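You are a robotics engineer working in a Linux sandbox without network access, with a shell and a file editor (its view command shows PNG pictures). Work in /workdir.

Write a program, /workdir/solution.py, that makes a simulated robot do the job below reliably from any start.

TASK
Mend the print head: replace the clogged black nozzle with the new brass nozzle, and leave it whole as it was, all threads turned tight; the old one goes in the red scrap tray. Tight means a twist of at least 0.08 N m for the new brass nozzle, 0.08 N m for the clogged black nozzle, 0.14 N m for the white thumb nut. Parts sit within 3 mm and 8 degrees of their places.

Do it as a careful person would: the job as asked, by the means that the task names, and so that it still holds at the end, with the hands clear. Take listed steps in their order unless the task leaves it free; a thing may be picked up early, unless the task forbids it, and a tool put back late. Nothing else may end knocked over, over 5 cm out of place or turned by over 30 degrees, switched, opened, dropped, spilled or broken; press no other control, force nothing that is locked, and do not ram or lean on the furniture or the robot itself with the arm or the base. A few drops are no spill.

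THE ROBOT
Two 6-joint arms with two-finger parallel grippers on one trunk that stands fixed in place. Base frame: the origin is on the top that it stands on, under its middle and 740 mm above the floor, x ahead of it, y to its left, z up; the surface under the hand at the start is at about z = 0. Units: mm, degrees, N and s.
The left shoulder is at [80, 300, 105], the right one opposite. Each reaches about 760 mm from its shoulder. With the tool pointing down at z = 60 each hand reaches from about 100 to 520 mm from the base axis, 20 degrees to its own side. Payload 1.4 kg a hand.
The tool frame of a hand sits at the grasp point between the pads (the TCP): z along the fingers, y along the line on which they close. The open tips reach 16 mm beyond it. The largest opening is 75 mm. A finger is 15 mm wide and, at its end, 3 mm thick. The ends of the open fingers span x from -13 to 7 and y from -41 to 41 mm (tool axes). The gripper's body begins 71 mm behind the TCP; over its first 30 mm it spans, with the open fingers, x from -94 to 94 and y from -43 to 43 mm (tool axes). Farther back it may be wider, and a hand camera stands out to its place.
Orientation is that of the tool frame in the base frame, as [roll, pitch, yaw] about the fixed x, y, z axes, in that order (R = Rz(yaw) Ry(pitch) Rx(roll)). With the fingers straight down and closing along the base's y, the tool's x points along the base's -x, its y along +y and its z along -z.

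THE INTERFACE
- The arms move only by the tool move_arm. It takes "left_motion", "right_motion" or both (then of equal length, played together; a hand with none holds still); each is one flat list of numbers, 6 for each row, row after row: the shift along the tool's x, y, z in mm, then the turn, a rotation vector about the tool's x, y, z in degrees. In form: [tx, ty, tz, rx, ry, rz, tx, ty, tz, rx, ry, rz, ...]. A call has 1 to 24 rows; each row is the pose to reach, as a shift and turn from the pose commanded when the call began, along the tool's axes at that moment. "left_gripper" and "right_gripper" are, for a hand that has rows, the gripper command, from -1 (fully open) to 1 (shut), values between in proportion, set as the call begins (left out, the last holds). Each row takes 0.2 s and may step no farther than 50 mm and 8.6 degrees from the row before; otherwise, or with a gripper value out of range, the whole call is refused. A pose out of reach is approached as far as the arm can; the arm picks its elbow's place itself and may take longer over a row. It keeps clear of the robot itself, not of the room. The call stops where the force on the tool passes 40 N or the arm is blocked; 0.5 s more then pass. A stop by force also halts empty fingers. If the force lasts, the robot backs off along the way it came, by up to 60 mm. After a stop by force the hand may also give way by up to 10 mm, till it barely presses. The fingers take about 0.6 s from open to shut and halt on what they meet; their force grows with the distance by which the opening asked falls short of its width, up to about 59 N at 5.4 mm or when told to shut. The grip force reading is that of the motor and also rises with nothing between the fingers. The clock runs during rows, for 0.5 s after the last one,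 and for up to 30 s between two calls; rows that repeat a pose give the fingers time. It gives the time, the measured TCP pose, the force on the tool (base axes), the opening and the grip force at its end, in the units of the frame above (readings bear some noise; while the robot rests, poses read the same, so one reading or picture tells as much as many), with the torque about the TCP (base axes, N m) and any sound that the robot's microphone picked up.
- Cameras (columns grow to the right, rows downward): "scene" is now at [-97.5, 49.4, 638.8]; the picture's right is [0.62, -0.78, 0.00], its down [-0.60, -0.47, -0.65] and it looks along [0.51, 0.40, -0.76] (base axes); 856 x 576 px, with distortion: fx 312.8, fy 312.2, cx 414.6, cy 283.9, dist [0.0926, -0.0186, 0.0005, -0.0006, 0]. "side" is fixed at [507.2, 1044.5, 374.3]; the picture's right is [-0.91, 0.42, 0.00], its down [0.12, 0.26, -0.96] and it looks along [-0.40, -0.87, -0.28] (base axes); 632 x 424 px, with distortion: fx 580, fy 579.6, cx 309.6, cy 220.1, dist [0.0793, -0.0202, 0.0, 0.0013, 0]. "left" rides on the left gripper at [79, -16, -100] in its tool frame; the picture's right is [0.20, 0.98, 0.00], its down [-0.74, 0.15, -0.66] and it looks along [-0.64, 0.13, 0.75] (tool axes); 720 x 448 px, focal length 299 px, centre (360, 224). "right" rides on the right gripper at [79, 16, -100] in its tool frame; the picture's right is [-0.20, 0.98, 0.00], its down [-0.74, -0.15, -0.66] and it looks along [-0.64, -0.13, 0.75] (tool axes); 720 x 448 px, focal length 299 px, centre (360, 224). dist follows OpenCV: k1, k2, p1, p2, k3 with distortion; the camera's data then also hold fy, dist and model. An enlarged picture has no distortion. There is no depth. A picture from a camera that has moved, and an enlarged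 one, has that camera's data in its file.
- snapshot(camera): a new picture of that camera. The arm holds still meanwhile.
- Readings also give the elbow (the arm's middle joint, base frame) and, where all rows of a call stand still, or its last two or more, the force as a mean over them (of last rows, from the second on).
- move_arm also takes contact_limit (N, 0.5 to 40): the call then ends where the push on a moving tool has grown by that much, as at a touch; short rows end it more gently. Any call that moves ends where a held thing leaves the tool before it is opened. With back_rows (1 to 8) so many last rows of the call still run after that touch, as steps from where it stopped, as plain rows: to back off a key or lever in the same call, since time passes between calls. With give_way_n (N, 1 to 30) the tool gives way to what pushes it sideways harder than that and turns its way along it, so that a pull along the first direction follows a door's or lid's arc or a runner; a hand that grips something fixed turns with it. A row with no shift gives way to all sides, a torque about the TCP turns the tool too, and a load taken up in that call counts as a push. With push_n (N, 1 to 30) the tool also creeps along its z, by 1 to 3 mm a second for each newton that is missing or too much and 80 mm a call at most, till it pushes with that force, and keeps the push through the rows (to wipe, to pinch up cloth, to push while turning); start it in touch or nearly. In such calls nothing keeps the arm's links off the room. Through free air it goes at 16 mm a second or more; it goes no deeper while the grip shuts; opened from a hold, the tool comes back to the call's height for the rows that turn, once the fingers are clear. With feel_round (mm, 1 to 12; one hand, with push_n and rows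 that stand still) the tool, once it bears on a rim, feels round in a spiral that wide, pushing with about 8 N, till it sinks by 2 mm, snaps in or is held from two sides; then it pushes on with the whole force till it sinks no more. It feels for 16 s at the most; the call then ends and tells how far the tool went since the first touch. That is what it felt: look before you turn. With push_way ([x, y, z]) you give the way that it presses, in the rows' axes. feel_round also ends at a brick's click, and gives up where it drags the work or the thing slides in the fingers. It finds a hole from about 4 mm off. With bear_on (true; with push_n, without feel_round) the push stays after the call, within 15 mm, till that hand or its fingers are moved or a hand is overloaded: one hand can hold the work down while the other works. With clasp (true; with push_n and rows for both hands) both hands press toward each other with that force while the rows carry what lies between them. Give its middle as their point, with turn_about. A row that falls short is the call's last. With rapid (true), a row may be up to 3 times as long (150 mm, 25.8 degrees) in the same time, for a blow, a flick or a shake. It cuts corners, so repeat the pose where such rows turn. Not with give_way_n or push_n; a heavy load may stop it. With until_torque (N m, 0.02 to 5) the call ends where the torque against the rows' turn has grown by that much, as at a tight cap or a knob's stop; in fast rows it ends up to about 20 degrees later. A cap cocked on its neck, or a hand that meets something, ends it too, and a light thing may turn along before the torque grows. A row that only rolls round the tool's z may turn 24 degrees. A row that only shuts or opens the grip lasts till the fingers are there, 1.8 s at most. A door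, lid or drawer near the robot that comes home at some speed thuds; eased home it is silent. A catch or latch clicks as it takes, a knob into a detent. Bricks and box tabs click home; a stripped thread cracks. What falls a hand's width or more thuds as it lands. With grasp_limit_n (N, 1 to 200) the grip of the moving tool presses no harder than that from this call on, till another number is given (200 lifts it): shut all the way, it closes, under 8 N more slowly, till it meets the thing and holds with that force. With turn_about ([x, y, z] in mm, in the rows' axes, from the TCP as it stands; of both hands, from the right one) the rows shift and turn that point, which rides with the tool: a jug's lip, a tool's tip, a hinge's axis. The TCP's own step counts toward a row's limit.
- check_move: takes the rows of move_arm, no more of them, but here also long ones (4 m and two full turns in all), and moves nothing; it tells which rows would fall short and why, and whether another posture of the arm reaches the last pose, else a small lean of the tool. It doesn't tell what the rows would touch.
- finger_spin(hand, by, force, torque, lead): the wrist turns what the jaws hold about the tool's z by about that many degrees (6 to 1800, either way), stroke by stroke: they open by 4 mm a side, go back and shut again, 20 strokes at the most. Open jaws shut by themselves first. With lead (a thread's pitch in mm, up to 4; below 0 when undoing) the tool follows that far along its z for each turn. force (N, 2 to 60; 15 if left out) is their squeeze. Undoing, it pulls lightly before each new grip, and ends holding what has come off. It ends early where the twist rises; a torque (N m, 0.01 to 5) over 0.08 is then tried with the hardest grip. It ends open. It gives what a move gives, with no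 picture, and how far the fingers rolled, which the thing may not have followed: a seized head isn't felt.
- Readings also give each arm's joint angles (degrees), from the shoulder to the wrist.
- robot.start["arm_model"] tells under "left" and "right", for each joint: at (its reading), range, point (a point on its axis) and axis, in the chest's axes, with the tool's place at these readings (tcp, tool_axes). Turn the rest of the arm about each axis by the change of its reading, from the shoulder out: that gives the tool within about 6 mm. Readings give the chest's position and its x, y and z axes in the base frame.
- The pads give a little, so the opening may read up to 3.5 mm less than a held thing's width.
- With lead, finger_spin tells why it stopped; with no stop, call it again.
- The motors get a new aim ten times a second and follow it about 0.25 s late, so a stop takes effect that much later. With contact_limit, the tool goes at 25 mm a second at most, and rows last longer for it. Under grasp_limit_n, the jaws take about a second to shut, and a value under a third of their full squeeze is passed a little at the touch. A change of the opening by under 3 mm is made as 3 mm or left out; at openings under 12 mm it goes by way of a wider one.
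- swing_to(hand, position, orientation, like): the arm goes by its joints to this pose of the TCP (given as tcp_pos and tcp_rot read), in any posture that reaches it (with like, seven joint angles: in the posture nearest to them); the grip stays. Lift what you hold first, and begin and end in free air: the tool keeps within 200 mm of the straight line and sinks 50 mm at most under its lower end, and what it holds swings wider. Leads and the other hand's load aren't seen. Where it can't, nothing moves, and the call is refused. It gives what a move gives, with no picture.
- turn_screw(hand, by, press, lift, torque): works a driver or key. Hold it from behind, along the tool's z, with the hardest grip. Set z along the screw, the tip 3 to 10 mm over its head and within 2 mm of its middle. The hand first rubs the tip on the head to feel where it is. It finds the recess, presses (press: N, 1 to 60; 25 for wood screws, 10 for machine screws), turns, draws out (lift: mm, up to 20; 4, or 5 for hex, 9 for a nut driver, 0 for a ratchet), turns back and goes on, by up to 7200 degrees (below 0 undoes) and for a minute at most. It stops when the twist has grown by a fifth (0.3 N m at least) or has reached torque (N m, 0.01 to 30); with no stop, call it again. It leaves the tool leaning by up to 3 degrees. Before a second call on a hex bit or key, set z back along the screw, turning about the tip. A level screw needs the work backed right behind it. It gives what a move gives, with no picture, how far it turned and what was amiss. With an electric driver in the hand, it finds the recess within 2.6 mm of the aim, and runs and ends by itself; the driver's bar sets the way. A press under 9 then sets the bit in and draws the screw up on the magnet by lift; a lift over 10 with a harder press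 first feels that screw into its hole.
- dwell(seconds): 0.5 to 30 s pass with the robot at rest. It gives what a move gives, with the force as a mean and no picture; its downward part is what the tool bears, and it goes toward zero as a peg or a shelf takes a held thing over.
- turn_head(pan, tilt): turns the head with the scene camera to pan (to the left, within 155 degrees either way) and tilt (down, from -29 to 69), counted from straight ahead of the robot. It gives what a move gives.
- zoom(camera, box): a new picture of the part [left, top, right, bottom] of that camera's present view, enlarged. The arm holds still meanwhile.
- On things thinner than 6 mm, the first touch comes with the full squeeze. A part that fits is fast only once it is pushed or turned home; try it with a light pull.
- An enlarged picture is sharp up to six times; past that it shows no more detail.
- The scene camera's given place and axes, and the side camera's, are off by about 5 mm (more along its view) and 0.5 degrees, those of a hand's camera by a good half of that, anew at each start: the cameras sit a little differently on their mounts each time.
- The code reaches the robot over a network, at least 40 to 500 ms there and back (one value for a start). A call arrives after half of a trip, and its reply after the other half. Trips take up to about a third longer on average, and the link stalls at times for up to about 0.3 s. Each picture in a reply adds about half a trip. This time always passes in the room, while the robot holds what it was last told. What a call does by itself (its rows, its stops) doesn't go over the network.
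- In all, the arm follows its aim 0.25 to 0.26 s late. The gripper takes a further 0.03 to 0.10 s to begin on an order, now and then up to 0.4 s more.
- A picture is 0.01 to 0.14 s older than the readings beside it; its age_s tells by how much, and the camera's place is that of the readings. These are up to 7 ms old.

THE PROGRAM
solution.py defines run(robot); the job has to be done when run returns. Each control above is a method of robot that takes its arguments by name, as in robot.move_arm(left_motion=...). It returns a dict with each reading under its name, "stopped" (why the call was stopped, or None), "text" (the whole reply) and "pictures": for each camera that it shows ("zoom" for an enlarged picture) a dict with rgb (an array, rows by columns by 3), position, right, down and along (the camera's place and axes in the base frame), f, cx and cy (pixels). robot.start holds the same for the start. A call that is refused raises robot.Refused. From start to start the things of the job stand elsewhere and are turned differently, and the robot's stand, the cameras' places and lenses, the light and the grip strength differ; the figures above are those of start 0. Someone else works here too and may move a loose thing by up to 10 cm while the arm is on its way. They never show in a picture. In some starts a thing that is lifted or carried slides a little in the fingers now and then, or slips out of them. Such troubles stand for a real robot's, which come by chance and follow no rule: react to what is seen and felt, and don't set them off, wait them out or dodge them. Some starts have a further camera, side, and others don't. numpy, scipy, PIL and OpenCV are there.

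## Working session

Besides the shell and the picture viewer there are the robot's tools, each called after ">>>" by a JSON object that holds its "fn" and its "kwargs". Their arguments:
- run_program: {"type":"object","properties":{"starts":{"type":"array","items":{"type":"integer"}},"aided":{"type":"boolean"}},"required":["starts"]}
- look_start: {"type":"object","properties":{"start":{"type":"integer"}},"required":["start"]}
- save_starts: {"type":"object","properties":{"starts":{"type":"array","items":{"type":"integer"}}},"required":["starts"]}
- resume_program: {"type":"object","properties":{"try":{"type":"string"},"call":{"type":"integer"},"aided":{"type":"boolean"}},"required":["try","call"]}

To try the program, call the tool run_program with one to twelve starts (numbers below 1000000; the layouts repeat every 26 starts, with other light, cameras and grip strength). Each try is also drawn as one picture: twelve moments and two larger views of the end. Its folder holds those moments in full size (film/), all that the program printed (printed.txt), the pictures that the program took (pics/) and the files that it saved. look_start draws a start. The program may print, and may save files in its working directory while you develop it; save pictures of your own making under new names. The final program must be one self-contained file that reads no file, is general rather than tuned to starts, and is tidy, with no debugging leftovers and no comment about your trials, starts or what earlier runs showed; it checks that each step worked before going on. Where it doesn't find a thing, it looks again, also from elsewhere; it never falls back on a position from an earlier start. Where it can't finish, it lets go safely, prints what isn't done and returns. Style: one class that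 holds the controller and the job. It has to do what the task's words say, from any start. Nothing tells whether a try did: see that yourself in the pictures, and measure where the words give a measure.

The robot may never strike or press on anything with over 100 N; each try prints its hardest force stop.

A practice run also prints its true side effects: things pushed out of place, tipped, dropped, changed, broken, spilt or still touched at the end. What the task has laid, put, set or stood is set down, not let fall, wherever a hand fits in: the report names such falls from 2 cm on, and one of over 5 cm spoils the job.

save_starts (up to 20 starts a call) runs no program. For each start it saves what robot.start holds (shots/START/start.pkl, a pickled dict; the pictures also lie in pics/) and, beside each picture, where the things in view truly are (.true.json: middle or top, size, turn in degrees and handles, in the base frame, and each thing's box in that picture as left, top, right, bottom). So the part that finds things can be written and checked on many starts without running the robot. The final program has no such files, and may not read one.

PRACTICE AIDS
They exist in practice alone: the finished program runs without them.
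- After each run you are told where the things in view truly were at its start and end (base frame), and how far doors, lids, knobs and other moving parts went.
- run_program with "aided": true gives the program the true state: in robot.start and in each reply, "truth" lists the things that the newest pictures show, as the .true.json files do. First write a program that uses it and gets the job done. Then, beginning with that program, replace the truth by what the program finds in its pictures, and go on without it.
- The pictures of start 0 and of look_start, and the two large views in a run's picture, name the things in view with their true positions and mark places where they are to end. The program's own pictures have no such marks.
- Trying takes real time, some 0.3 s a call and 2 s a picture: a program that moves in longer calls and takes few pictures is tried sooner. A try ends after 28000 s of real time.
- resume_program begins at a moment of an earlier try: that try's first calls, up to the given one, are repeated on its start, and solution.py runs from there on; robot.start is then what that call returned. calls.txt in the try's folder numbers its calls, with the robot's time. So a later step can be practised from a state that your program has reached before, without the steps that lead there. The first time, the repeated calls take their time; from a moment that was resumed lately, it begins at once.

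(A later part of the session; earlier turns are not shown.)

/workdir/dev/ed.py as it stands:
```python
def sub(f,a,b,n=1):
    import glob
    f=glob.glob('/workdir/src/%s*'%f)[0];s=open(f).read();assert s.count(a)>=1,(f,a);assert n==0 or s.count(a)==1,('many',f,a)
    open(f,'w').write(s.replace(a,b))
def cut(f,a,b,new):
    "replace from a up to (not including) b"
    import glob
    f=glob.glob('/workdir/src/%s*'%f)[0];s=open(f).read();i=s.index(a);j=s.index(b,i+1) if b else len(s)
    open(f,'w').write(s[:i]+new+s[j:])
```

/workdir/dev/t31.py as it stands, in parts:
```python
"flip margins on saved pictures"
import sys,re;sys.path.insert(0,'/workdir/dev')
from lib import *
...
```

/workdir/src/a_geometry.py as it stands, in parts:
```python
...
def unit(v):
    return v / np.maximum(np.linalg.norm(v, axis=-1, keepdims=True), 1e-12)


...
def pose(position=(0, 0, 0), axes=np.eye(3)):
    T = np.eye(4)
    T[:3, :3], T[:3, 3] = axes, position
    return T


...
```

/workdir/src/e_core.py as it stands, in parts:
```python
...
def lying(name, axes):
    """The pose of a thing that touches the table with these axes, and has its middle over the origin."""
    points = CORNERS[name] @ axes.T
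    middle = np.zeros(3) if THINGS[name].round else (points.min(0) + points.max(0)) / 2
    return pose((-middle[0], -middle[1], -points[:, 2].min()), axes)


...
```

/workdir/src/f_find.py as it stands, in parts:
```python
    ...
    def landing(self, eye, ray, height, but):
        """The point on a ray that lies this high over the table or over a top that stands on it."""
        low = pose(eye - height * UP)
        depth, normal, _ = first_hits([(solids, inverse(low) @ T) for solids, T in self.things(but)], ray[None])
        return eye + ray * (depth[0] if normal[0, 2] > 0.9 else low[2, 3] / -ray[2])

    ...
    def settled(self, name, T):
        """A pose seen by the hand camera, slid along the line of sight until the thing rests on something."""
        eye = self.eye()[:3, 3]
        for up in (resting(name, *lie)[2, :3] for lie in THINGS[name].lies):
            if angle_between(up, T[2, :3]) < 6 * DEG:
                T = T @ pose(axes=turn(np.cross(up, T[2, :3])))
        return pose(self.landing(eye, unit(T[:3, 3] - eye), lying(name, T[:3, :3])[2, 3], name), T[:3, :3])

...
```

```bash
cd /workdir; cat > /tmp/e1.py <<'EOF'
import sys;sys.path.insert(0,'/workdir/dev')
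from ed import *
sub('f','''        return pose(self.landing(eye, unit(T[:3, 3] - eye), lying(name, T[:3, :3])[2, 3], name), T[:3, :3])''',
'''        height = self.landing(T[:3, 3], -UP, 0, name)[2] + lying(name, T[:3, :3])[2, 3]
        return pose(eye + (T[:3, 3] - eye) * (height - eye[2]) / (T[2, 3] - eye[2]), T[:3, :3])''')
EOF
python3 /tmp/e1.py; grep -l "leant\|hardest" runs/037*/log.txt; dev/lg 037_start146 | awk '/>> put_on heater/,/>> press_home/' | grep -v see_head | grep -vE " 7r ->" | cut -c1-150 | head -75
```

```text
>> put_on heater sock
CHECKPOINT put_on_327 call 327
#328 727s/821 24r -> p [-9.1 3.6 148.8] z [-4.5 3.7] j6 12 F [-2.3 -0.4 -0.7] Tz -0.05 w 24.8 4.2
#329 729s/824 6r -> p [1.3 -0.3 139.7] z [-0.4 -0.2] j6 36 F [-1.1 -0.7 0.8] Tz -0.05 w 24.8 4.1
 pic 147 see_held score 0.50 n 556 moved [1.3 -0.5 -2 0 -1.3 0 ] rel [1.1 0.3 46.3 -2.6 -0.4]
 pic 149 see_held score 0.54 n 554 moved [1.6 -0.2 -2.3 -0.4 -1.3 0 ] rel [0.2 -4.4 27 -0.1 -1.2]
 pic 151 see_held score 0.53 n 554 moved [1.3 -0.5 -1.9 -0.1 -1.1 0 ] rel [-0.9 -0.6 26.7 0.3 -0.4]
 pic 153 see_held score 0.54 n 553 moved [1.6 -0.2 -2.2 -0.7 -0.9 0 ] rel [0.2 -0.4 26.6 -0.4 -0.7]
#337 745s/849 19r {'contact_limit': 13} -> p [1.1 -0.2 114 ] z [1.2 -0.4] j6 35 F [-5.5 0.7 -0.8] Tz -0.01 w 27.2 26.3 stopped in row 8 (left hand): t
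 pic 155 see_held score 0.72 n 623 moved [1 0.1 -1.4 -0.5 -1.6 0 ] rel [0.4 -0.5 21.4 0.9 -0.4]
#339 748s/855 15r {'contact_limit': 13} -> p [1.5 0.2 113.7] z [0.9 -0.2] j6 35 F [-5.2 0.2 -0.7] Tz 0.0 w 27.2 26.1 stopped in row 5 (left hand): the
 pic 157 see_held score 0.72 n 623 moved [1 0.1 -1.5 -0.3 -2 0 ] rel [0.4 -0.3 21 1.9 -0.1]
#341 751s/860 3r -> p [0.4 0.9 119.2] z [0.7 0.1] j6 35 F [-2.1 -0.9 -2.9] Tz 0.02 w 27.2 25.7
 pic 159 see_held score 0.70 n 633 moved [0.6 0 -0.9 -0.4 -1.6 0 ] rel [1.5 -1.5 30.6 -1 0.3]
 pic 161 see_held score 0.71 n 627 moved [0.7 0.1 -1.1 -0.3 -1.7 0 ] rel [-0.2 -0.4 26.4 -0.4 0 ]
#346 761s/874 19r {'contact_limit': 13} -> p [0.3 -0.3 113.5] z [1.8 -0.2] j6 35 F [-2.6 -0.5 -0.9] Tz 0.01 w 27.2 26.4 stopped in row 8 (left hand): 
 pic 163 see_held score 0.72 n 622 moved [1 0.1 -1.4 -0.3 -2.3 0 ] rel [0 -0.3 20.9 1.1 -0.2]
#348 766s/882 15r {'contact_limit': 13} -> p [-0.4 0.4 103.9] z [1.5 -0.3] j6 35 F [-5.1 -1.2 -0.6] Tz -0.02 w 27.2 26.1 stopped in row 11 (left hand)
 pic 165 see_held score 0.73 n 617 moved [1 0.1 -1.3 -0.3 -2.6 0 ] rel [-0.6 0.5 11.3 1.7 -0.2]
#350 769s/888 8r {'contact_limit': 13} -> p [-0.1 1 103.6] z [1.4 -0.2] j6 35 F [-5.1 0.3 -0.1] Tz 0.04 w 27.2 26.0 stopped in row 5 (left hand): the 
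 pic 167 see_held score 0.75 n 621 moved [1 0.1 -1.4 -0.3 -2.5 0 ] rel [-0.8 0.4 11 1.9 -0.1]
#352 773s/894 6r -> p [-2.4 1 119 ] z [1.6 -0.3] j6 35 F [-0.8 -0.1 -3.4] Tz -0.03 w 27.2 26.1
 pic 169 see_held score 0.71 n 627 moved [0.9 0.1 -1.2 -0.2 -2.5 0 ] rel [1.8 -1 29.3 -0.4 0.5]
 pic 171 see_held score 0.72 n 629 moved [0.7 0 -1 -0.2 -2.4 0 ] rel [0.1 -0.4 27.3 0 -0.2]
#357 784s/915 19r {'contact_limit': 13} -> p [0.2 0.1 103.6] z [2.2 -0.2] j6 35 F [-5.6 0 -1.7] Tz -0.01 w 27.2 26.2 stopped in row 15 (left hand): th
 pic 173 see_held score 0.73 n 616 moved [1 0.1 -1.3 -0.4 -3.1 0 ] rel [-0.5 0 11.3 1.8 -0.3]
#359 788s/922 8r {'contact_limit': 13} -> p [-0.3 0 103.3] z [1.9 -0.1] j6 35 F [-5.7 -0.4 -1.4] Tz 0.04 w 27.2 26.2 stopped in row 5 (left hand): the
 pic 175 see_held score 0.73 n 616 moved [1 0.1 -1.3 -0.5 -3.2 0 ] rel [-0.9 0 10.7 2.2 -0.7]
!! install Mishap('the heater sock does not go on')
>> recover heater sock
#362 794s/933 6r -> p [-1.9 1.4 144.3] z [2.1 0.1] j6 35 F [-0.3 -0.6 -3.2] Tz -0.02 w 27.2 26.1
>> install heater sock
CHECKPOINT install_362 call 362
>> fetch heater sock
>> put_on heater sock
CHECKPOINT put_on_362 call 362
#363 800s/942 24r -> p [1 2.2 139.8] z [-0.6 -2.2] j6 -58 F [4.5 0.4 2.2] Tz 0.08 w 27.2 26.4
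 pic 177 see_held score 0.71 n 558 moved [0 -0.1 0.4 0.2 -3.2 0 ] rel [0.2 0.7 48.8 0.5 -0.8]
 pic 179 see_held score 0.71 n 653 moved [0 -0.1 0.2 0 -3 0 ] rel [1.4 1.7 27.2 -0.2 -0.7]
 pic 181 see_held score 0.71 n 654 moved [0.1 -0.1 0.2 0 -3 0 ] rel [0.2 0.8 26.6 0.2 -0.2]
 pic 183 see_held score 0.70 n 654 moved [0.1 -0.1 0.1 -0.1 -3.1 0 ] rel [0.3 -0.3 27 0.1 -0.1]
#371 817s/968 19r {'contact_limit': 13} -> p [0.9 -0.8 104.1] z [-1.7 -3.2] j6 -58 F [-5.2 -0.3 -0.2] Tz -0.01 w 27.2 26.3 stopped in row 15 (left han
 pic 185 see_held score 0.69 n 650 moved [0.3 -0.1 0 -0.1 -3.6 0 ] rel [0.5 -0.8 13 0.4 0.2]
#373 821s/974 10r {'contact_limit': 13} -> p [0.8 -0.4 104.4] z [-1.6 -3.3] j6 -58 F [-5.2 -0.6 -0.1] Tz -0.01 w 27.2 26.5 stopped in row 5 (left hand
 pic 187 see_held score 0.70 n 650 moved [0.3 -0.1 -0.1 0 -3.8 0 ] rel [0.4 -0.8 13 0.4 0 ]
#375 824s/980 6r -> p [-1.2 1.3 117.7] z [-1.7 -3 ] j6 -58 F [0.5 -1.3 -3.5] Tz 0.01 w 27.2 26.3
 pic 189 see_held score 0.70 n 653 moved [0.2 -0.1 0.1 0.2 -3.8 0 ] rel [0.1 -1.3 29.8 -0.1 0.2]
 pic 191 see_held score 0.70 n 653 moved [0.3 -0.1 0 0.1 -3.8 0 ] rel [-0.6 -1.6 26.4 0 0 ]
 pic 193 see_held score 0.72 n 654 moved [0.1 -0.1 0.2 0 -3.6 0 ] rel [-0.6 0.4 28.6 -0.3 0.2]
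 pic 195 see_held score 0.71 n 653 moved [0.2 -0.1 0 0.1 -3.8 0 ] rel [0.6 -0.4 25.8 -0.3 0 ]
 pic 197 see_held score 0.72 n 654 moved [0.1 -0.1 0.2 0 -3.6 0 ] rel [-0.1 0.3 27.9 0 0.1]
#386 849s/1011 19r {'contact_limit': 13} -> p [0.4 0.5 91.4] z [-1.4 -3.4] j6 -57 F [2.2 -0.5 5.7] Tz -0.06 w 27.2 25.5
 pic 199 see_held score 0.76 n 601 moved [-0.4 -0.1 0.6 0 -2.9 0 ] rel [0.2 -0.1 0.9 -0.3 0.7]
#388 852s/1015 1r {'gripper': 0.01} -> p [0.1 0.1 91.5] z [-1.3 -3.3] j6 -57 F [-2.1 -0.6 0.6] Tz -0.05 w 37.1 0.0
#389 854s/1016 6r -> p [-1.8 2.8 114 ] z [-1.5 -3 ] j6 -57 F [0.8 -0.4 -2.7] Tz 0.0 w 37.1 0.0
 pic 201 see_fitted score 0.81 n 641 at [-0.2 0 86 ]
>> press_home heater sock
```

```bash
cd /workdir; ls; wc -l src/*.py; cat dev/build.py; cat dev/plain.py
```

```text
dev
pics
runs
shots
solution.py
src
src_old1
src_old2
src_old3
src_old4
start0
v
   99 src/a_geometry.py
  104 src/b_solids.py
  273 src/c_vision.py
   87 src/d_arm.py
  455 src/e_core.py
  184 src/f_find.py
  532 src/g_job.py
 1734 total
import glob
open('/workdir/solution.py','w').write(''.join(open(f).read() for f in sorted(glob.glob('/workdir/src/*.py'))))
import sys;sys.path.insert(0,'/workdir/dev')
from lib import *
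import traceback
def run(robot):
    s=Dev(robot)
    try: s.mend();s.checkpoint('done')
    except Exception: s.p(traceback.format_exc());print(traceback.format_exc()[-300:])
```

```bash
cd /workdir; cat src/g_job.py
```

```text
    # ------------------------------------------------------------ taking and setting down

    def grips(self, name):
        """Ways to take a part as it now lies, as (cost, tool pose in the part's frame, width)."""
        part, axes = PARTS[name], self.where(name)[:3, :3]
        down, height, grips = -axes[2], lying(name, axes)[2, 3], []
        if abs(down[2]) > 0.8:
            overlap = min(14.3 - part.depth, height - 2.5)
            return [(12 * abs(tilt), grip_pose(0, level(yaw), UP * np.sign(down[2]), tilt, overlap), part.width)
                    for yaw in np.arange(90, 450, 10 if THINGS[name].round else 180) * DEG
                    for tilt in np.array([0, 12, -12, 24, -24, 40, -39]) * DEG]
        if THINGS[name].round:
            grips = self.side_grips(part, unit(down * [1, 1, 0]))
        elif down[0] > 0.7:
            grips = [(0, grip_pose(0, level(yaw), level(0), tilt, 6.3), part.width)
                     for yaw, tilt in product((90 * DEG, -90 * DEG), (-30 * DEG, -38 * DEG))]
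        if name == "fan duct" or part is NOZZLE and abs(down[2]) < 0.2:
            grips += [(2 * abs(tilt), grip_pose(0, side * UP, unit(down * [1, 1, 0]), tilt, 15.4 - height), part.length)
                      for side in (1, -1) for tilt in np.arange(-20, 31, 10) * DEG]
        return grips

    @staticmethod
    def side_grips(part, down):
        """Grips on a round part that lies on its side: across its body, or across a stem."""
        grips = []
        for side, tilt, lean in product((1, -1), np.arange(-35, 46, 5) * DEG, np.array([0, 15, -15, 30, -30]) * DEG):
            cost, way = 2 * abs(tilt) + 8 * abs(lean), turn(UP * lean) @ down
            grips.append((cost, grip_pose(0, side * np.cross(UP, way), way, tilt, 6.3 - 9 * abs(lean)), part.width))
            for end, width in part.stems:
                grip = grip_pose(0, side * np.cross(UP, way), way, tilt, 5.5 - 5 * abs(lean))
                edge = carry(grip, FINGER_EDGE)
                by_collar, on_stem = ((end * edge[np.abs(edge @ way) < radius, 2]).min() for radius in (8.5, 1))
                if on_stem - by_collar < 3.5:
                    grips.append((cost, shifted(grip, end * UP * (6.5 - by_collar)), width))
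        return grips

    def choose_grip(self, name, grips):
        """The best of the grips that there is room for, as (tool pose in the part's frame, width, opening), or None."""
        widths = sorted({grip[2] for grip in grips}, key=lambda width: abs(width - PARTS[name].width))
        for width, slack in product(widths, (14, 8)):
            choice = self.best([(cost, self.where(name) @ grip, grip) for cost, grip, w in grips if w == width],
                               self.room(width + slack, but=name), HOVER)
            if choice:
                return choice[2], width, width + slack
        return None

    def reach_round(self, name, grip, opening):
        """Brings the open fingers round a part, as deep as planned or until they touch what it lies on."""
        def goal():
            return self.where(name) @ grip

        self.set_grip(opening)
        self.go_over(goal(), HOVER)
        self.see(name)
        self.line_up(lambda: lifted(goal(), HOVER), lambda: self.see(name), 1.2)
        up = (lifted(goal(), 1) - goal())[:3, 3]
        for _ in range(3):
            stopped = not self.sink((self.tool() - goal())[:3, 3] @ up, 2.5, up, contact_limit=12)
            self.see(name)
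            short = (self.tool() - goal())[:3, 3] @ up
            if abs(short) < 1.2:
                break
        tips = carry(self.tool(), [(x, y * opening / 2, 14.3) for x in (-5.8, 5.2) for y in (-1, 1)])
        floor = carry(self.where(name), CORNERS[name])[:, 2].min()
        grounded = stopped and name in self.loose and tips[:, 2].min() < floor + 7.5
        if abs(short) < 3 or grounded:
            self.arrive(lambda: lifted(goal(), short), 2.5)
            if np.abs(self.tool() - lifted(goal(), short))[:3, 3].max() < 3.5:
                return
        raise Mishap(f"the fingers do not get round the {name}")

    def shut_on(self, name, width, force):
        """Shuts the fingers on a part; the loose sock is soft and is only pinched a little."""
        soft = name == "heater sock" and name in self.loose
        self.set_grip(width - 4 if soft else 0, force)
        self.touching = True
        if not -(13 if soft else 3.5) < self.read("grip_width") - width < 1.2:
            raise Mishap(f"the fingers did not shut on the {name}")

    def note_held(self, name):
        """From now on the part goes with the hand; the fingers have drawn it to their middle."""
        T = inverse(self.tool()) @ self.where(name)
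        y, z = np.array([0, np.copysign(1, T[1, 1]), 0]), unit(T[:3, 2] * [1, 0, 1])
        if abs(T[1, 2]) > 0.7:
            y, z = level(0) if THINGS[name].round else unit(T[:3, 1] * [1, 0, 1]), np.array([0, np.sign(T[1, 2]), 0])
        self.fitted.pop(name, None)
        self.loose.pop(name, None)
        self.held, self.held_width = name, self.read("grip_width")
        self.in_hand = self.gripped = pose(T[:3, 3] * [1, 0, 1], np.c_[np.cross(y, z), y, z])

    def release(self, slack=12):
        self.held = None
        self.set_grip(max(self.read("grip_width"), self.held_width) + slack)
        self.touching = False

    def grasp(self, name, grips):
        choice = self.choose_grip(name, grips)
        if choice is None:
            raise Mishap(f"there is no room to grip the {name}")
        self.reach_round(name, choice[0], choice[2])
        self.shut_on(name, choice[1], SQUEEZE)

    def pick_up(self, name, grips):
        self.grasp(name, grips)
        self.note_held(name)
        self.rise()
        self.see_held()

    def spots(self, need):
        """Free places on the table round the print head, as (cost, point), the best first."""
        grid = np.array([(x, y, 0.0) for x in range(-300, 301, 20) for y in range(-120, 161, 20)])
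        points = carry(self.head(), grid) * [1, 1, 0]
        reach = np.linalg.norm((points - self.arm.points[0])[:, :2], axis=1)
        free = (reach > 120 + need / 2) & (reach < 430)
        for solids, T in self.things() + [(TRUNK, np.eye(4))]:
            local = carry(inverse(T), points + 5 * UP)
            for s in solids:
                free &= (local @ s.fence[:, :3].T + s.fence[:, 3]).max(1) > need
        for point in self.littered:
            free &= np.linalg.norm(points - point, axis=1) > need
        by_mast = np.linalg.norm(points, axis=1) < 170
        cost = np.linalg.norm(grid - STUD / 2, axis=1) / 100 + np.abs(reach - 270) / 100 + 2 * by_mast
        return sorted(zip(cost[free], points[free]), key=lambda spot: spot[0])

    def set_down(self, places, check):
        """Sets the held part down in the best of the places, given as (cost, its pose), if check agrees from above."""
        name, choices = self.held, []
        for (cost, T), spin in product(places, (0, 180) if THINGS[name].round else (0,)):
            tool = shifted(T, UP) @ upright((0, 0, 0), spin * DEG) @ inverse(self.in_hand)
            if tool[2, 2] < -0.6:
                choices.append((cost + 3 * (1 + tool[2, 2]), tool, T))
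        choice = self.best(choices, self.room(self.held_width + 12), HOVER)
        if choice is None:
            raise Mishap(f"there is no room to set the {name} down")
        self.go_over(choice[1], HOVER)
        check(choice[2])
        self.see_held()
        self.move(shifted(choice[1], UP * 12), 10)
        if self.touch_down(self.lowest(choice[2])) > 9:
            self.littered.append(choice[2][:3, 3] * [1, 1, 0])
            raise Mishap(f"the {name} does not come down on the place meant for it")
        self.loose[name] = pose(self.where(name)[:3, 3] * [1, 1, 0] + choice[2][2, 3] * UP, choice[2][:3, :3])
        self.release()
        self.rise()

    def lowest(self, T):
        """The height of the held part's lowest point, were it at the pose T."""
        return carry(T, CORNERS[self.held])[:, 2].min()

    def touch_down(self, floor):
        """Lowers the held part until it goes no further or must be sliding; gives its height over the expected floor."""
        self.touching, height = True, self.lowest(self.where(self.held)) - floor
        for depth in (height, *[2.5] * 6):
            self.sink(depth, contact_limit=10)
            before, height = height, self.lowest(self.where(self.held)) - floor
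            if before - height < 1 or height < -3:
                break
        self.sink(min((self.aimed() - self.tool())[2, 3] + 1, 0))
        return height

    def slants(self, name, in_hand, width):
        """Poses in which a part so held can be let go on the table, as (cost, pose), the best first:
        those from which it falls least and ends nearest to its first lie."""
        hand, lie = hand_balls(width + 12, self.mount()[:3, 3]), THINGS[name].lies[0]
        poses = [resting(name, *lie)] + [
            lying(name, turn([(180 + lean) * DEG, 0, 0]) @ turn([0, tilt * DEG, 0]) @ in_hand[:3, :3])
            for lean, tilt in product(range(-45, 46, 15), range(-45, 46, 5))]
        ups = np.array(poses)[:, 2, :3]
        ends, falls = topple(name, ups)
        costs = 20 * np.abs(np.arccos(ends[:, 2]) - abs(lie[0]) * DEG) + 8 * np.linalg.norm(ends - ups, axis=1) + falls
        costs[1:] += 2
        free = [tool[2, 2] < -0.6 and (carry(tool, hand[:, :3])[:, 2] - hand[:, 3]).min() > -1.5
                for T in poses for tool in [T @ inverse(in_hand)]]
        return [(costs[k], poses[k]) for k in np.argsort(costs) if free[k]]

    def park(self, places=None):
        """Sets the held part down on a bare piece of the table."""
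        name, radius = self.held, 50 if self.held == "fan duct" else 30

        def check(place):
            point = carry(place, CORNERS[name]).mean(0) * [1, 1, 0]
            if not self.is_bare(point, radius):
                self.littered.append(point)
                raise Mishap(f"something lies where the {name} is to be set down")

        self.set_down(places or [(cost + fall, upright(spot, yaw * DEG) @ slant) for (cost, spot), (fall, slant), yaw in product(
            self.spots(radius + 15)[:25], self.slants(name, self.in_hand, self.held_width)[:6], range(0, 360, 20))], check)
        if topple(name, self.loose[name][2:3, :3])[1][0] > 0.5 or not self.see_loose(name, 6):
            self.locate(name)

    def scrap(self):
        """Sets the held nozzle down in the tray."""
        def check(place):
            if not self.see_loose("tray", 8) or np.linalg.norm((self.loose["tray"] - place)[:2, 3]) > 12:
                self.locate("tray")
                raise Mishap("the tray has been moved")

        name = self.held
        self.set_down([(cost, self.loose["tray"] @ upright(4 * UP, yaw * DEG) @ resting(name, tilt))
                       for yaw in range(0, 360, 15) for cost, tilt in ((0, 90), (0, 40), (2, 25), (6, 0))], check)
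        self.locate(name)

    # ------------------------------------------------------------ threads

    def over_seat(self, name, roll, rise=0.0):
        """The tool pose that has a part on the print head in the middle of its pads, with the last joint at roll."""
        position = self.seat(name, max(self.fitted[name] + rise, 0) + PARTS[name].depth)[:3, 3]
        yaw = heading(self.arm.points[0] - position) + roll
        for _ in range(5):
            tool = pointing_down(position + 2 * level(yaw), yaw)
            yaw += roll - (self.joints(tool) - self.error())[5]
        return tool

    def roll_range(self, name):
        """The widest range through which the open hand can roll round a part on the print head."""
        gap, rolls = self.room(PARTS[name].width + 13, but=name), np.linspace(-ROLL, ROLL, 22)
        free = [self.leeway(q) > 0.5 and gap(q) > -1
                for roll in rolls for q in [posture(self.arm, self.over_seat(name, roll))]]
        runs = [[roll for roll, _ in run] for ok, run in groupby(zip(rolls, free), lambda pair: pair[1]) if ok]
        run = max(runs, key=len, default=[])
        if len(run) < 4:
            raise Mishap(f"there is no room to turn the {name}")
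        return run[0], run[-1]

    def start_turning(self, name, roll):
        self.reach_round(name, inverse(self.where(name)) @ self.over_seat(name, roll), PARTS[name].width + 13)

    def stroke(self, name, first, last, force):
        """Grips a part on its thread at one roll of the hand and turns it to the other; gives the twist at the end."""
        self.set_grip(PARTS[name].width + 13)
        self.touching = False
        self.move(self.over_seat(name, first), turning=16, rapid=True)
        self.see(name)
        self.move(self.over_seat(name, first))
        self.arrive(lambda: self.over_seat(name, first), 1.5)
        self.shut_on(name, PARTS[name].width, force)
        rise = PITCH * (last - first) / (2 * np.pi)
        self.move(self.over_seat(name, last, rise), turning=12, rapid=True)
        self.fitted[name] = float(np.clip(self.fitted[name] + rise, 0, PARTS[name].inside))
        if self.read("grip_width") < PARTS[name].width - 4:
            raise Mishap(f"the fingers slid off the {name}")
        return self.read("torque")[2]

    def comes_away(self, name):
        """Pulls lightly at the gripped part, and further if it gives; tells whether it came."""
        start = self.tool()[2, 3]
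        for pulls, least in ((1, 1.5), (2, 5.0)):
            self.sink(-4.5, 2)
            if self.tool()[2, 3] - start < least:
                self.sink(4.5 * pulls, 4)
                return False
        self.fitted[name] += self.tool()[2, 3] - start
        return True

    def unscrew(self, name):
        low, high = self.roll_range(name)
        self.start_turning(name, low)
        for turns in np.arange(0, 12, (high - low) / (2 * np.pi)):
            self.stroke(name, low, high, 45 if turns < 5 or self.fitted[name] > 1.5 else 60)
            if (self.fitted[name] > 2.5 or turns > 4) and self.comes_away(name):
                return
        raise Mishap(f"the {name} does not come off its thread")

    def tighten(self, name):
        """Turns a part down until the fingers slide round it with more than the twist that it needs."""
        part, (low, high) = PARTS[name], self.roll_range(name)
        self.start_turning(name, high)
        self.move(self.over_seat(name, low), turning=12, rapid=True)
        free, squeeze, proofs = [self.read("torque")[2]], SQUEEZE, 0
        for _ in range(int(14 * 2 * np.pi / (high - low))):
            twist = self.stroke(name, min(low + 40 * DEG, high) if proofs else high, low, squeeze)
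            share = (twist - np.median(free)) / part.tight
            if self.fitted[name] > 1.2:
                free.append(twist)
            elif share > 1.3:
                proofs += 1
            else:
                proofs, squeeze = 0, min(squeeze + (6 if share > 0.6 else (high - low) / 2), 50)
            if proofs == 2:
                self.held_width = part.width
                self.release(13)
                return self.rise()
        raise Mishap(f"the {name} does not come tight")

    # ------------------------------------------------------------ taking off and putting on

    def take_off(self, name):
        part = PARTS[name]
        if part.tight:
            self.unscrew(name)
        else:
            self.grasp(name, self.grips(name))
        self.note_held(name)
        for _ in range(3):
            short = part.clear + 8 - (self.where(name) - self.seat(name))[2, 3]
            if short < 4:
                break
            self.sink(-short, 2.5)
        else:
            raise Mishap(f"the {name} does not come off")
        self.touching = False
        self.see_held()

    def fitting(self, name, in_hand):
        """The spin at its seat with which a part so held is best put on the print head, or None."""
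        part = PARTS[name]
        if in_hand[2, 2] > -np.cos(part.slant * DEG) or in_hand[0, 2] < -0.5:
            return None
        height = 4 if part.tight else 1
        spins = [upright((0, 0, 0), yaw * DEG) for yaw in range(0, 360, 10 if THINGS[name].round else 360)]
        choice = self.best([(0, self.seat(name, height) @ spin @ inverse(in_hand), spin) for spin in spins],
                           self.room(part.width + 8, but=name, load=False), part.clear + 8 - height)
        return choice and choice[2:]

    def fitting_grips(self, name):
        """The grips with which a part can be put on the print head; a lying nozzle is taken at a slant from its top."""
        grips = [grip for grip in self.grips(name) if grip[2] == PARTS[name].width]
        if abs(self.where(name)[2, 2]) <= 0.8:
            grips = [(cost / 2 + 8 * abs(grip[2, 2] + 0.65), grip, width) for cost, grip, width in grips if cost < 4]
        keys = [(grip[2, :3] if THINGS[name].round else grip).round(2).tobytes() for _, grip, _ in grips]
        fits = {key: self.fitting(name, inverse(grip)) for key, (_, grip, _) in dict(zip(keys, grips)).items()}
        return [grip for key, grip in zip(keys, grips) if fits[key]]

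    def righting_grips(self, name):
        """All the grips on a part; the further it can then be set upright, the less they cost."""
        if PARTS[name] is NOZZLE:
            return self.grips(name)
        return [(cost / 4 + fall, grip, width) for cost, grip, width in self.grips(name)
                for fall, _ in self.slants(name, inverse(grip), width)[:1]]

    def lay_out(self, name):
        """Lays the held part down; a nozzle where it can be taken so as to be put on, even if it rolls a little."""
        if PARTS[name] is not NOZZLE:
            return self.park()
        grip = resting(name, 90) @ grip_pose(0, np.array([0, -1.0, 0]), np.array([1.0, 0, 0]), 40 * DEG, 6.3)
        gap, places = self.room(PARTS[name].width + 20, load=False), []
        for cost, spot in self.spots(40)[:60]:
            turns = [upright(spot, heading(self.arm.points[0] - spot) + yaw * DEG) for yaw in range(-105, 106, 15)]
            free = [bool(self.best([(0, T @ grip)], gap, HOVER)) for T in turns]
            places += [(cost + 3 * (3 - sum(free[k - 1:k + 2])), turns[k] @ resting(name, 90))
                       for k in range(1, len(turns) - 1) if free[k]]
        self.park(places)

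    def move_aside(self, name):
        if not self.held:
            self.pick_up(name, self.grips(name))
        self.park()

    def make_room(self, name):
        """Moves the other parts that lie close to a part away, for as long as it cannot be gripped."""
        apart = {other: np.linalg.norm((self.loose[other] - self.where(name))[:2, 3])
                 for other in PARTS if other in self.loose and other != name}
        for other in sorted(apart, key=apart.get):
            if apart[other] < 80 and not self.choose_grip(name, self.grips(name)):
                if self.choose_grip(other, self.grips(other)) and not self.in_tray(self.loose[other]):
                    self.attempt(self.move_aside, other)

    def fetch(self, name):
        """Takes up a part so that it can be put on; one that lies awkwardly is first laid out better."""
        for _ in range(6):
            if self.held and self.held_width > 12 and self.fitting(name, self.in_hand):
                return
            if self.held:
                self.shunned.append(self.q + self.error())
                self.lay_out(name)
            grips = self.fitting_grips(name)
            if not self.choose_grip(name, grips):
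                self.make_room(name)
                grips = self.righting_grips(name)
            self.pick_up(name, grips)
        raise Mishap(f"the {name} cannot be taken so that it can be put on")

    def put_on(self, name):
        part, spin = PARTS[name], self.fitting(name, self.in_hand)[0]

        def over(height):
            return self.seat(name, height) @ spin @ inverse(self.in_hand)

        def look():
            self.see_held(self.see_head())
            return (self.where(name) - self.seat(name))[2, 3]

        self.go(over(part.clear + 12))
        look()
        for _ in range(3):
            self.line_up(lambda: over(part.mouth + 3), look, 0.6)
            self.touching = True
            before, height = np.inf, part.mouth + 3
            while part.inside <= height < before - 1.5:
                self.sink(height - part.entry + 2.5, contact_limit=13)
                before, height = height, look()
            if height < part.inside:
                self.fitted[name] = height
                self.release(10)
                self.rise()
                return self.see(name)
            self.sink(height - part.mouth - 5, 3)
            self.touching = False
        raise Mishap(f"the {name} does not go on")

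    def press_home(self, name):
        """Presses the sock down with the fingertips until it snaps home or bears a firm push."""
        self.set_grip(14)
        roll = np.clip(self.q[5], *self.roll_range(name))
        self.go(self.over_seat(name, roll, 14.3 + 10))
        self.see(name)
        self.line_up(lambda: self.over_seat(name, roll, 14.3 + 3), lambda: self.see(name), 1)
        self.touching, idle = True, self.read("force")[2]
        for depth in (6, *[2.5] * 10):
            if not self.sink(depth) or "snap" in self.reading["text"] or self.read("force")[2] - idle > 33:
                break
        self.sink((self.aimed() - self.tool())[2, 3], 4)
        self.rise()

    # ------------------------------------------------------------ the job

    def remove(self, name):
        """Takes a part off the print head and, unless it is the nozzle, lays it aside."""
        if name in self.fitted:
            self.take_off(name)
        if self.held and PARTS[name] is not NOZZLE:
            self.park()

    def discard(self, name):
        """Sees to it that a part lies in the tray."""
        if not self.held and not self.in_tray(self.where(name)):
            self.make_room(name)
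            self.pick_up(name, self.grips(name))
        if self.held:
            self.scrap()
        if not self.in_tray(self.where(name)):
            raise Mishap(f"the {name} is not in the tray")

    def install(self, name):
        """Puts a part on the print head, makes it fast and checks that it sits home."""
        part = PARTS[name]
        if self.fitted.get(name, np.inf) > part.inside:
            self.fetch(name)
            self.put_on(name)
        if part.tight:
            self.tighten(name)
        elif name == "heater sock":
            self.press_home(name)
        self.see(name)
        if abs(self.fitted[name]) > 2:
            raise Mishap(f"the {name} does not sit in its place")

    def recover(self, name):
        """Brings the hand back into free air after a mishap and finds out where the part has got to."""
        if not self.held and self.touching:
            self.held_width = PARTS[name].width
            self.release(8)
        self.rise()
        if self.held:
            return
        last = self.where(name)
        if np.linalg.norm((last - self.seat(name))[:2, 3]) < 30 and last[2, 3] > 60:
            self.set_grip(60)
            self.look_at(self.seat(name)[:3, 3], 150)
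            self.loose.pop(name, None)
            self.fitted[name] = np.clip(self.fitted.get(name, 3), 0, PARTS[name].inside)
            if self.see_fitted(name, 4, 0.4):
                return
            del self.fitted[name]
        self.fitted.pop(name, None)
        self.loose[name] = last
        self.set_grip(75)
        self.locate(name)

    def attempt(self, step, name):
        """Does a step, putting things right and trying again after a mishap; tells whether it is done."""
        self.shunned = []
        for tries in range(1, 9):
            try:
                if tries > 1:
                    self.recover(name)
                if tries in (4, 7) and step == self.install and self.held:
                    self.lay_out(name)
                step(name)
                return True
            except self.troubles as trouble:
                print(f"Try {tries} with the {name}: {trouble}.")
                self.shunned.append(self.q + self.error())
        self.let_go()
        return False

    def let_go(self):
        """Frees the hand: what it holds goes on a bare piece of the table, or else straight down."""
        for _ in range(4):
            with suppress(*self.troubles):
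                if self.held:
                    self.rise()
                    self.park()
        with suppress(*self.troubles):
            if self.held:
                self.touch_down(0)
            self.release()
            self.rise()

    def withdraw(self):
        """Takes the hand well away from everything."""
        self.rise()
        gap = self.room()
        choice = self.best([(cost, pointing_down(spot + 150 * UP, heading(self.arm.points[0] - spot)))
                            for cost, spot in self.spots(60)], lambda q: gap(q) - 60)
        if choice:
            self.go(choice[1])

    def mend(self):
        """Does the whole job and prints how it went."""
        steps = [(self.remove, name) for name in ("thumb nut", "fan duct", "heater sock", "old nozzle")]
        steps += [(self.discard, "old nozzle")]
        steps += [(self.install, name) for name in ("new nozzle", "heater sock", "fan duct", "thumb nut")]
        try:
            self.survey()
            for step, name in list(steps):
                if self.attempt(step, name):
                    steps.remove((step, name))
                elif step != self.discard:
                    break
        except self.troubles as trouble:
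            print(f"Giving up: {trouble}.")
        if self.hand:
            with suppress(*self.troubles):
                self.withdraw()
        undone = ", ".join(f"{step.__name__} the {name}" for step, name in steps)
        print(f"Not done: {undone}." if steps else "The print head is mended and the old nozzle lies in the tray.")


def run(robot):
    PrintHeadMender(robot).mend()
```

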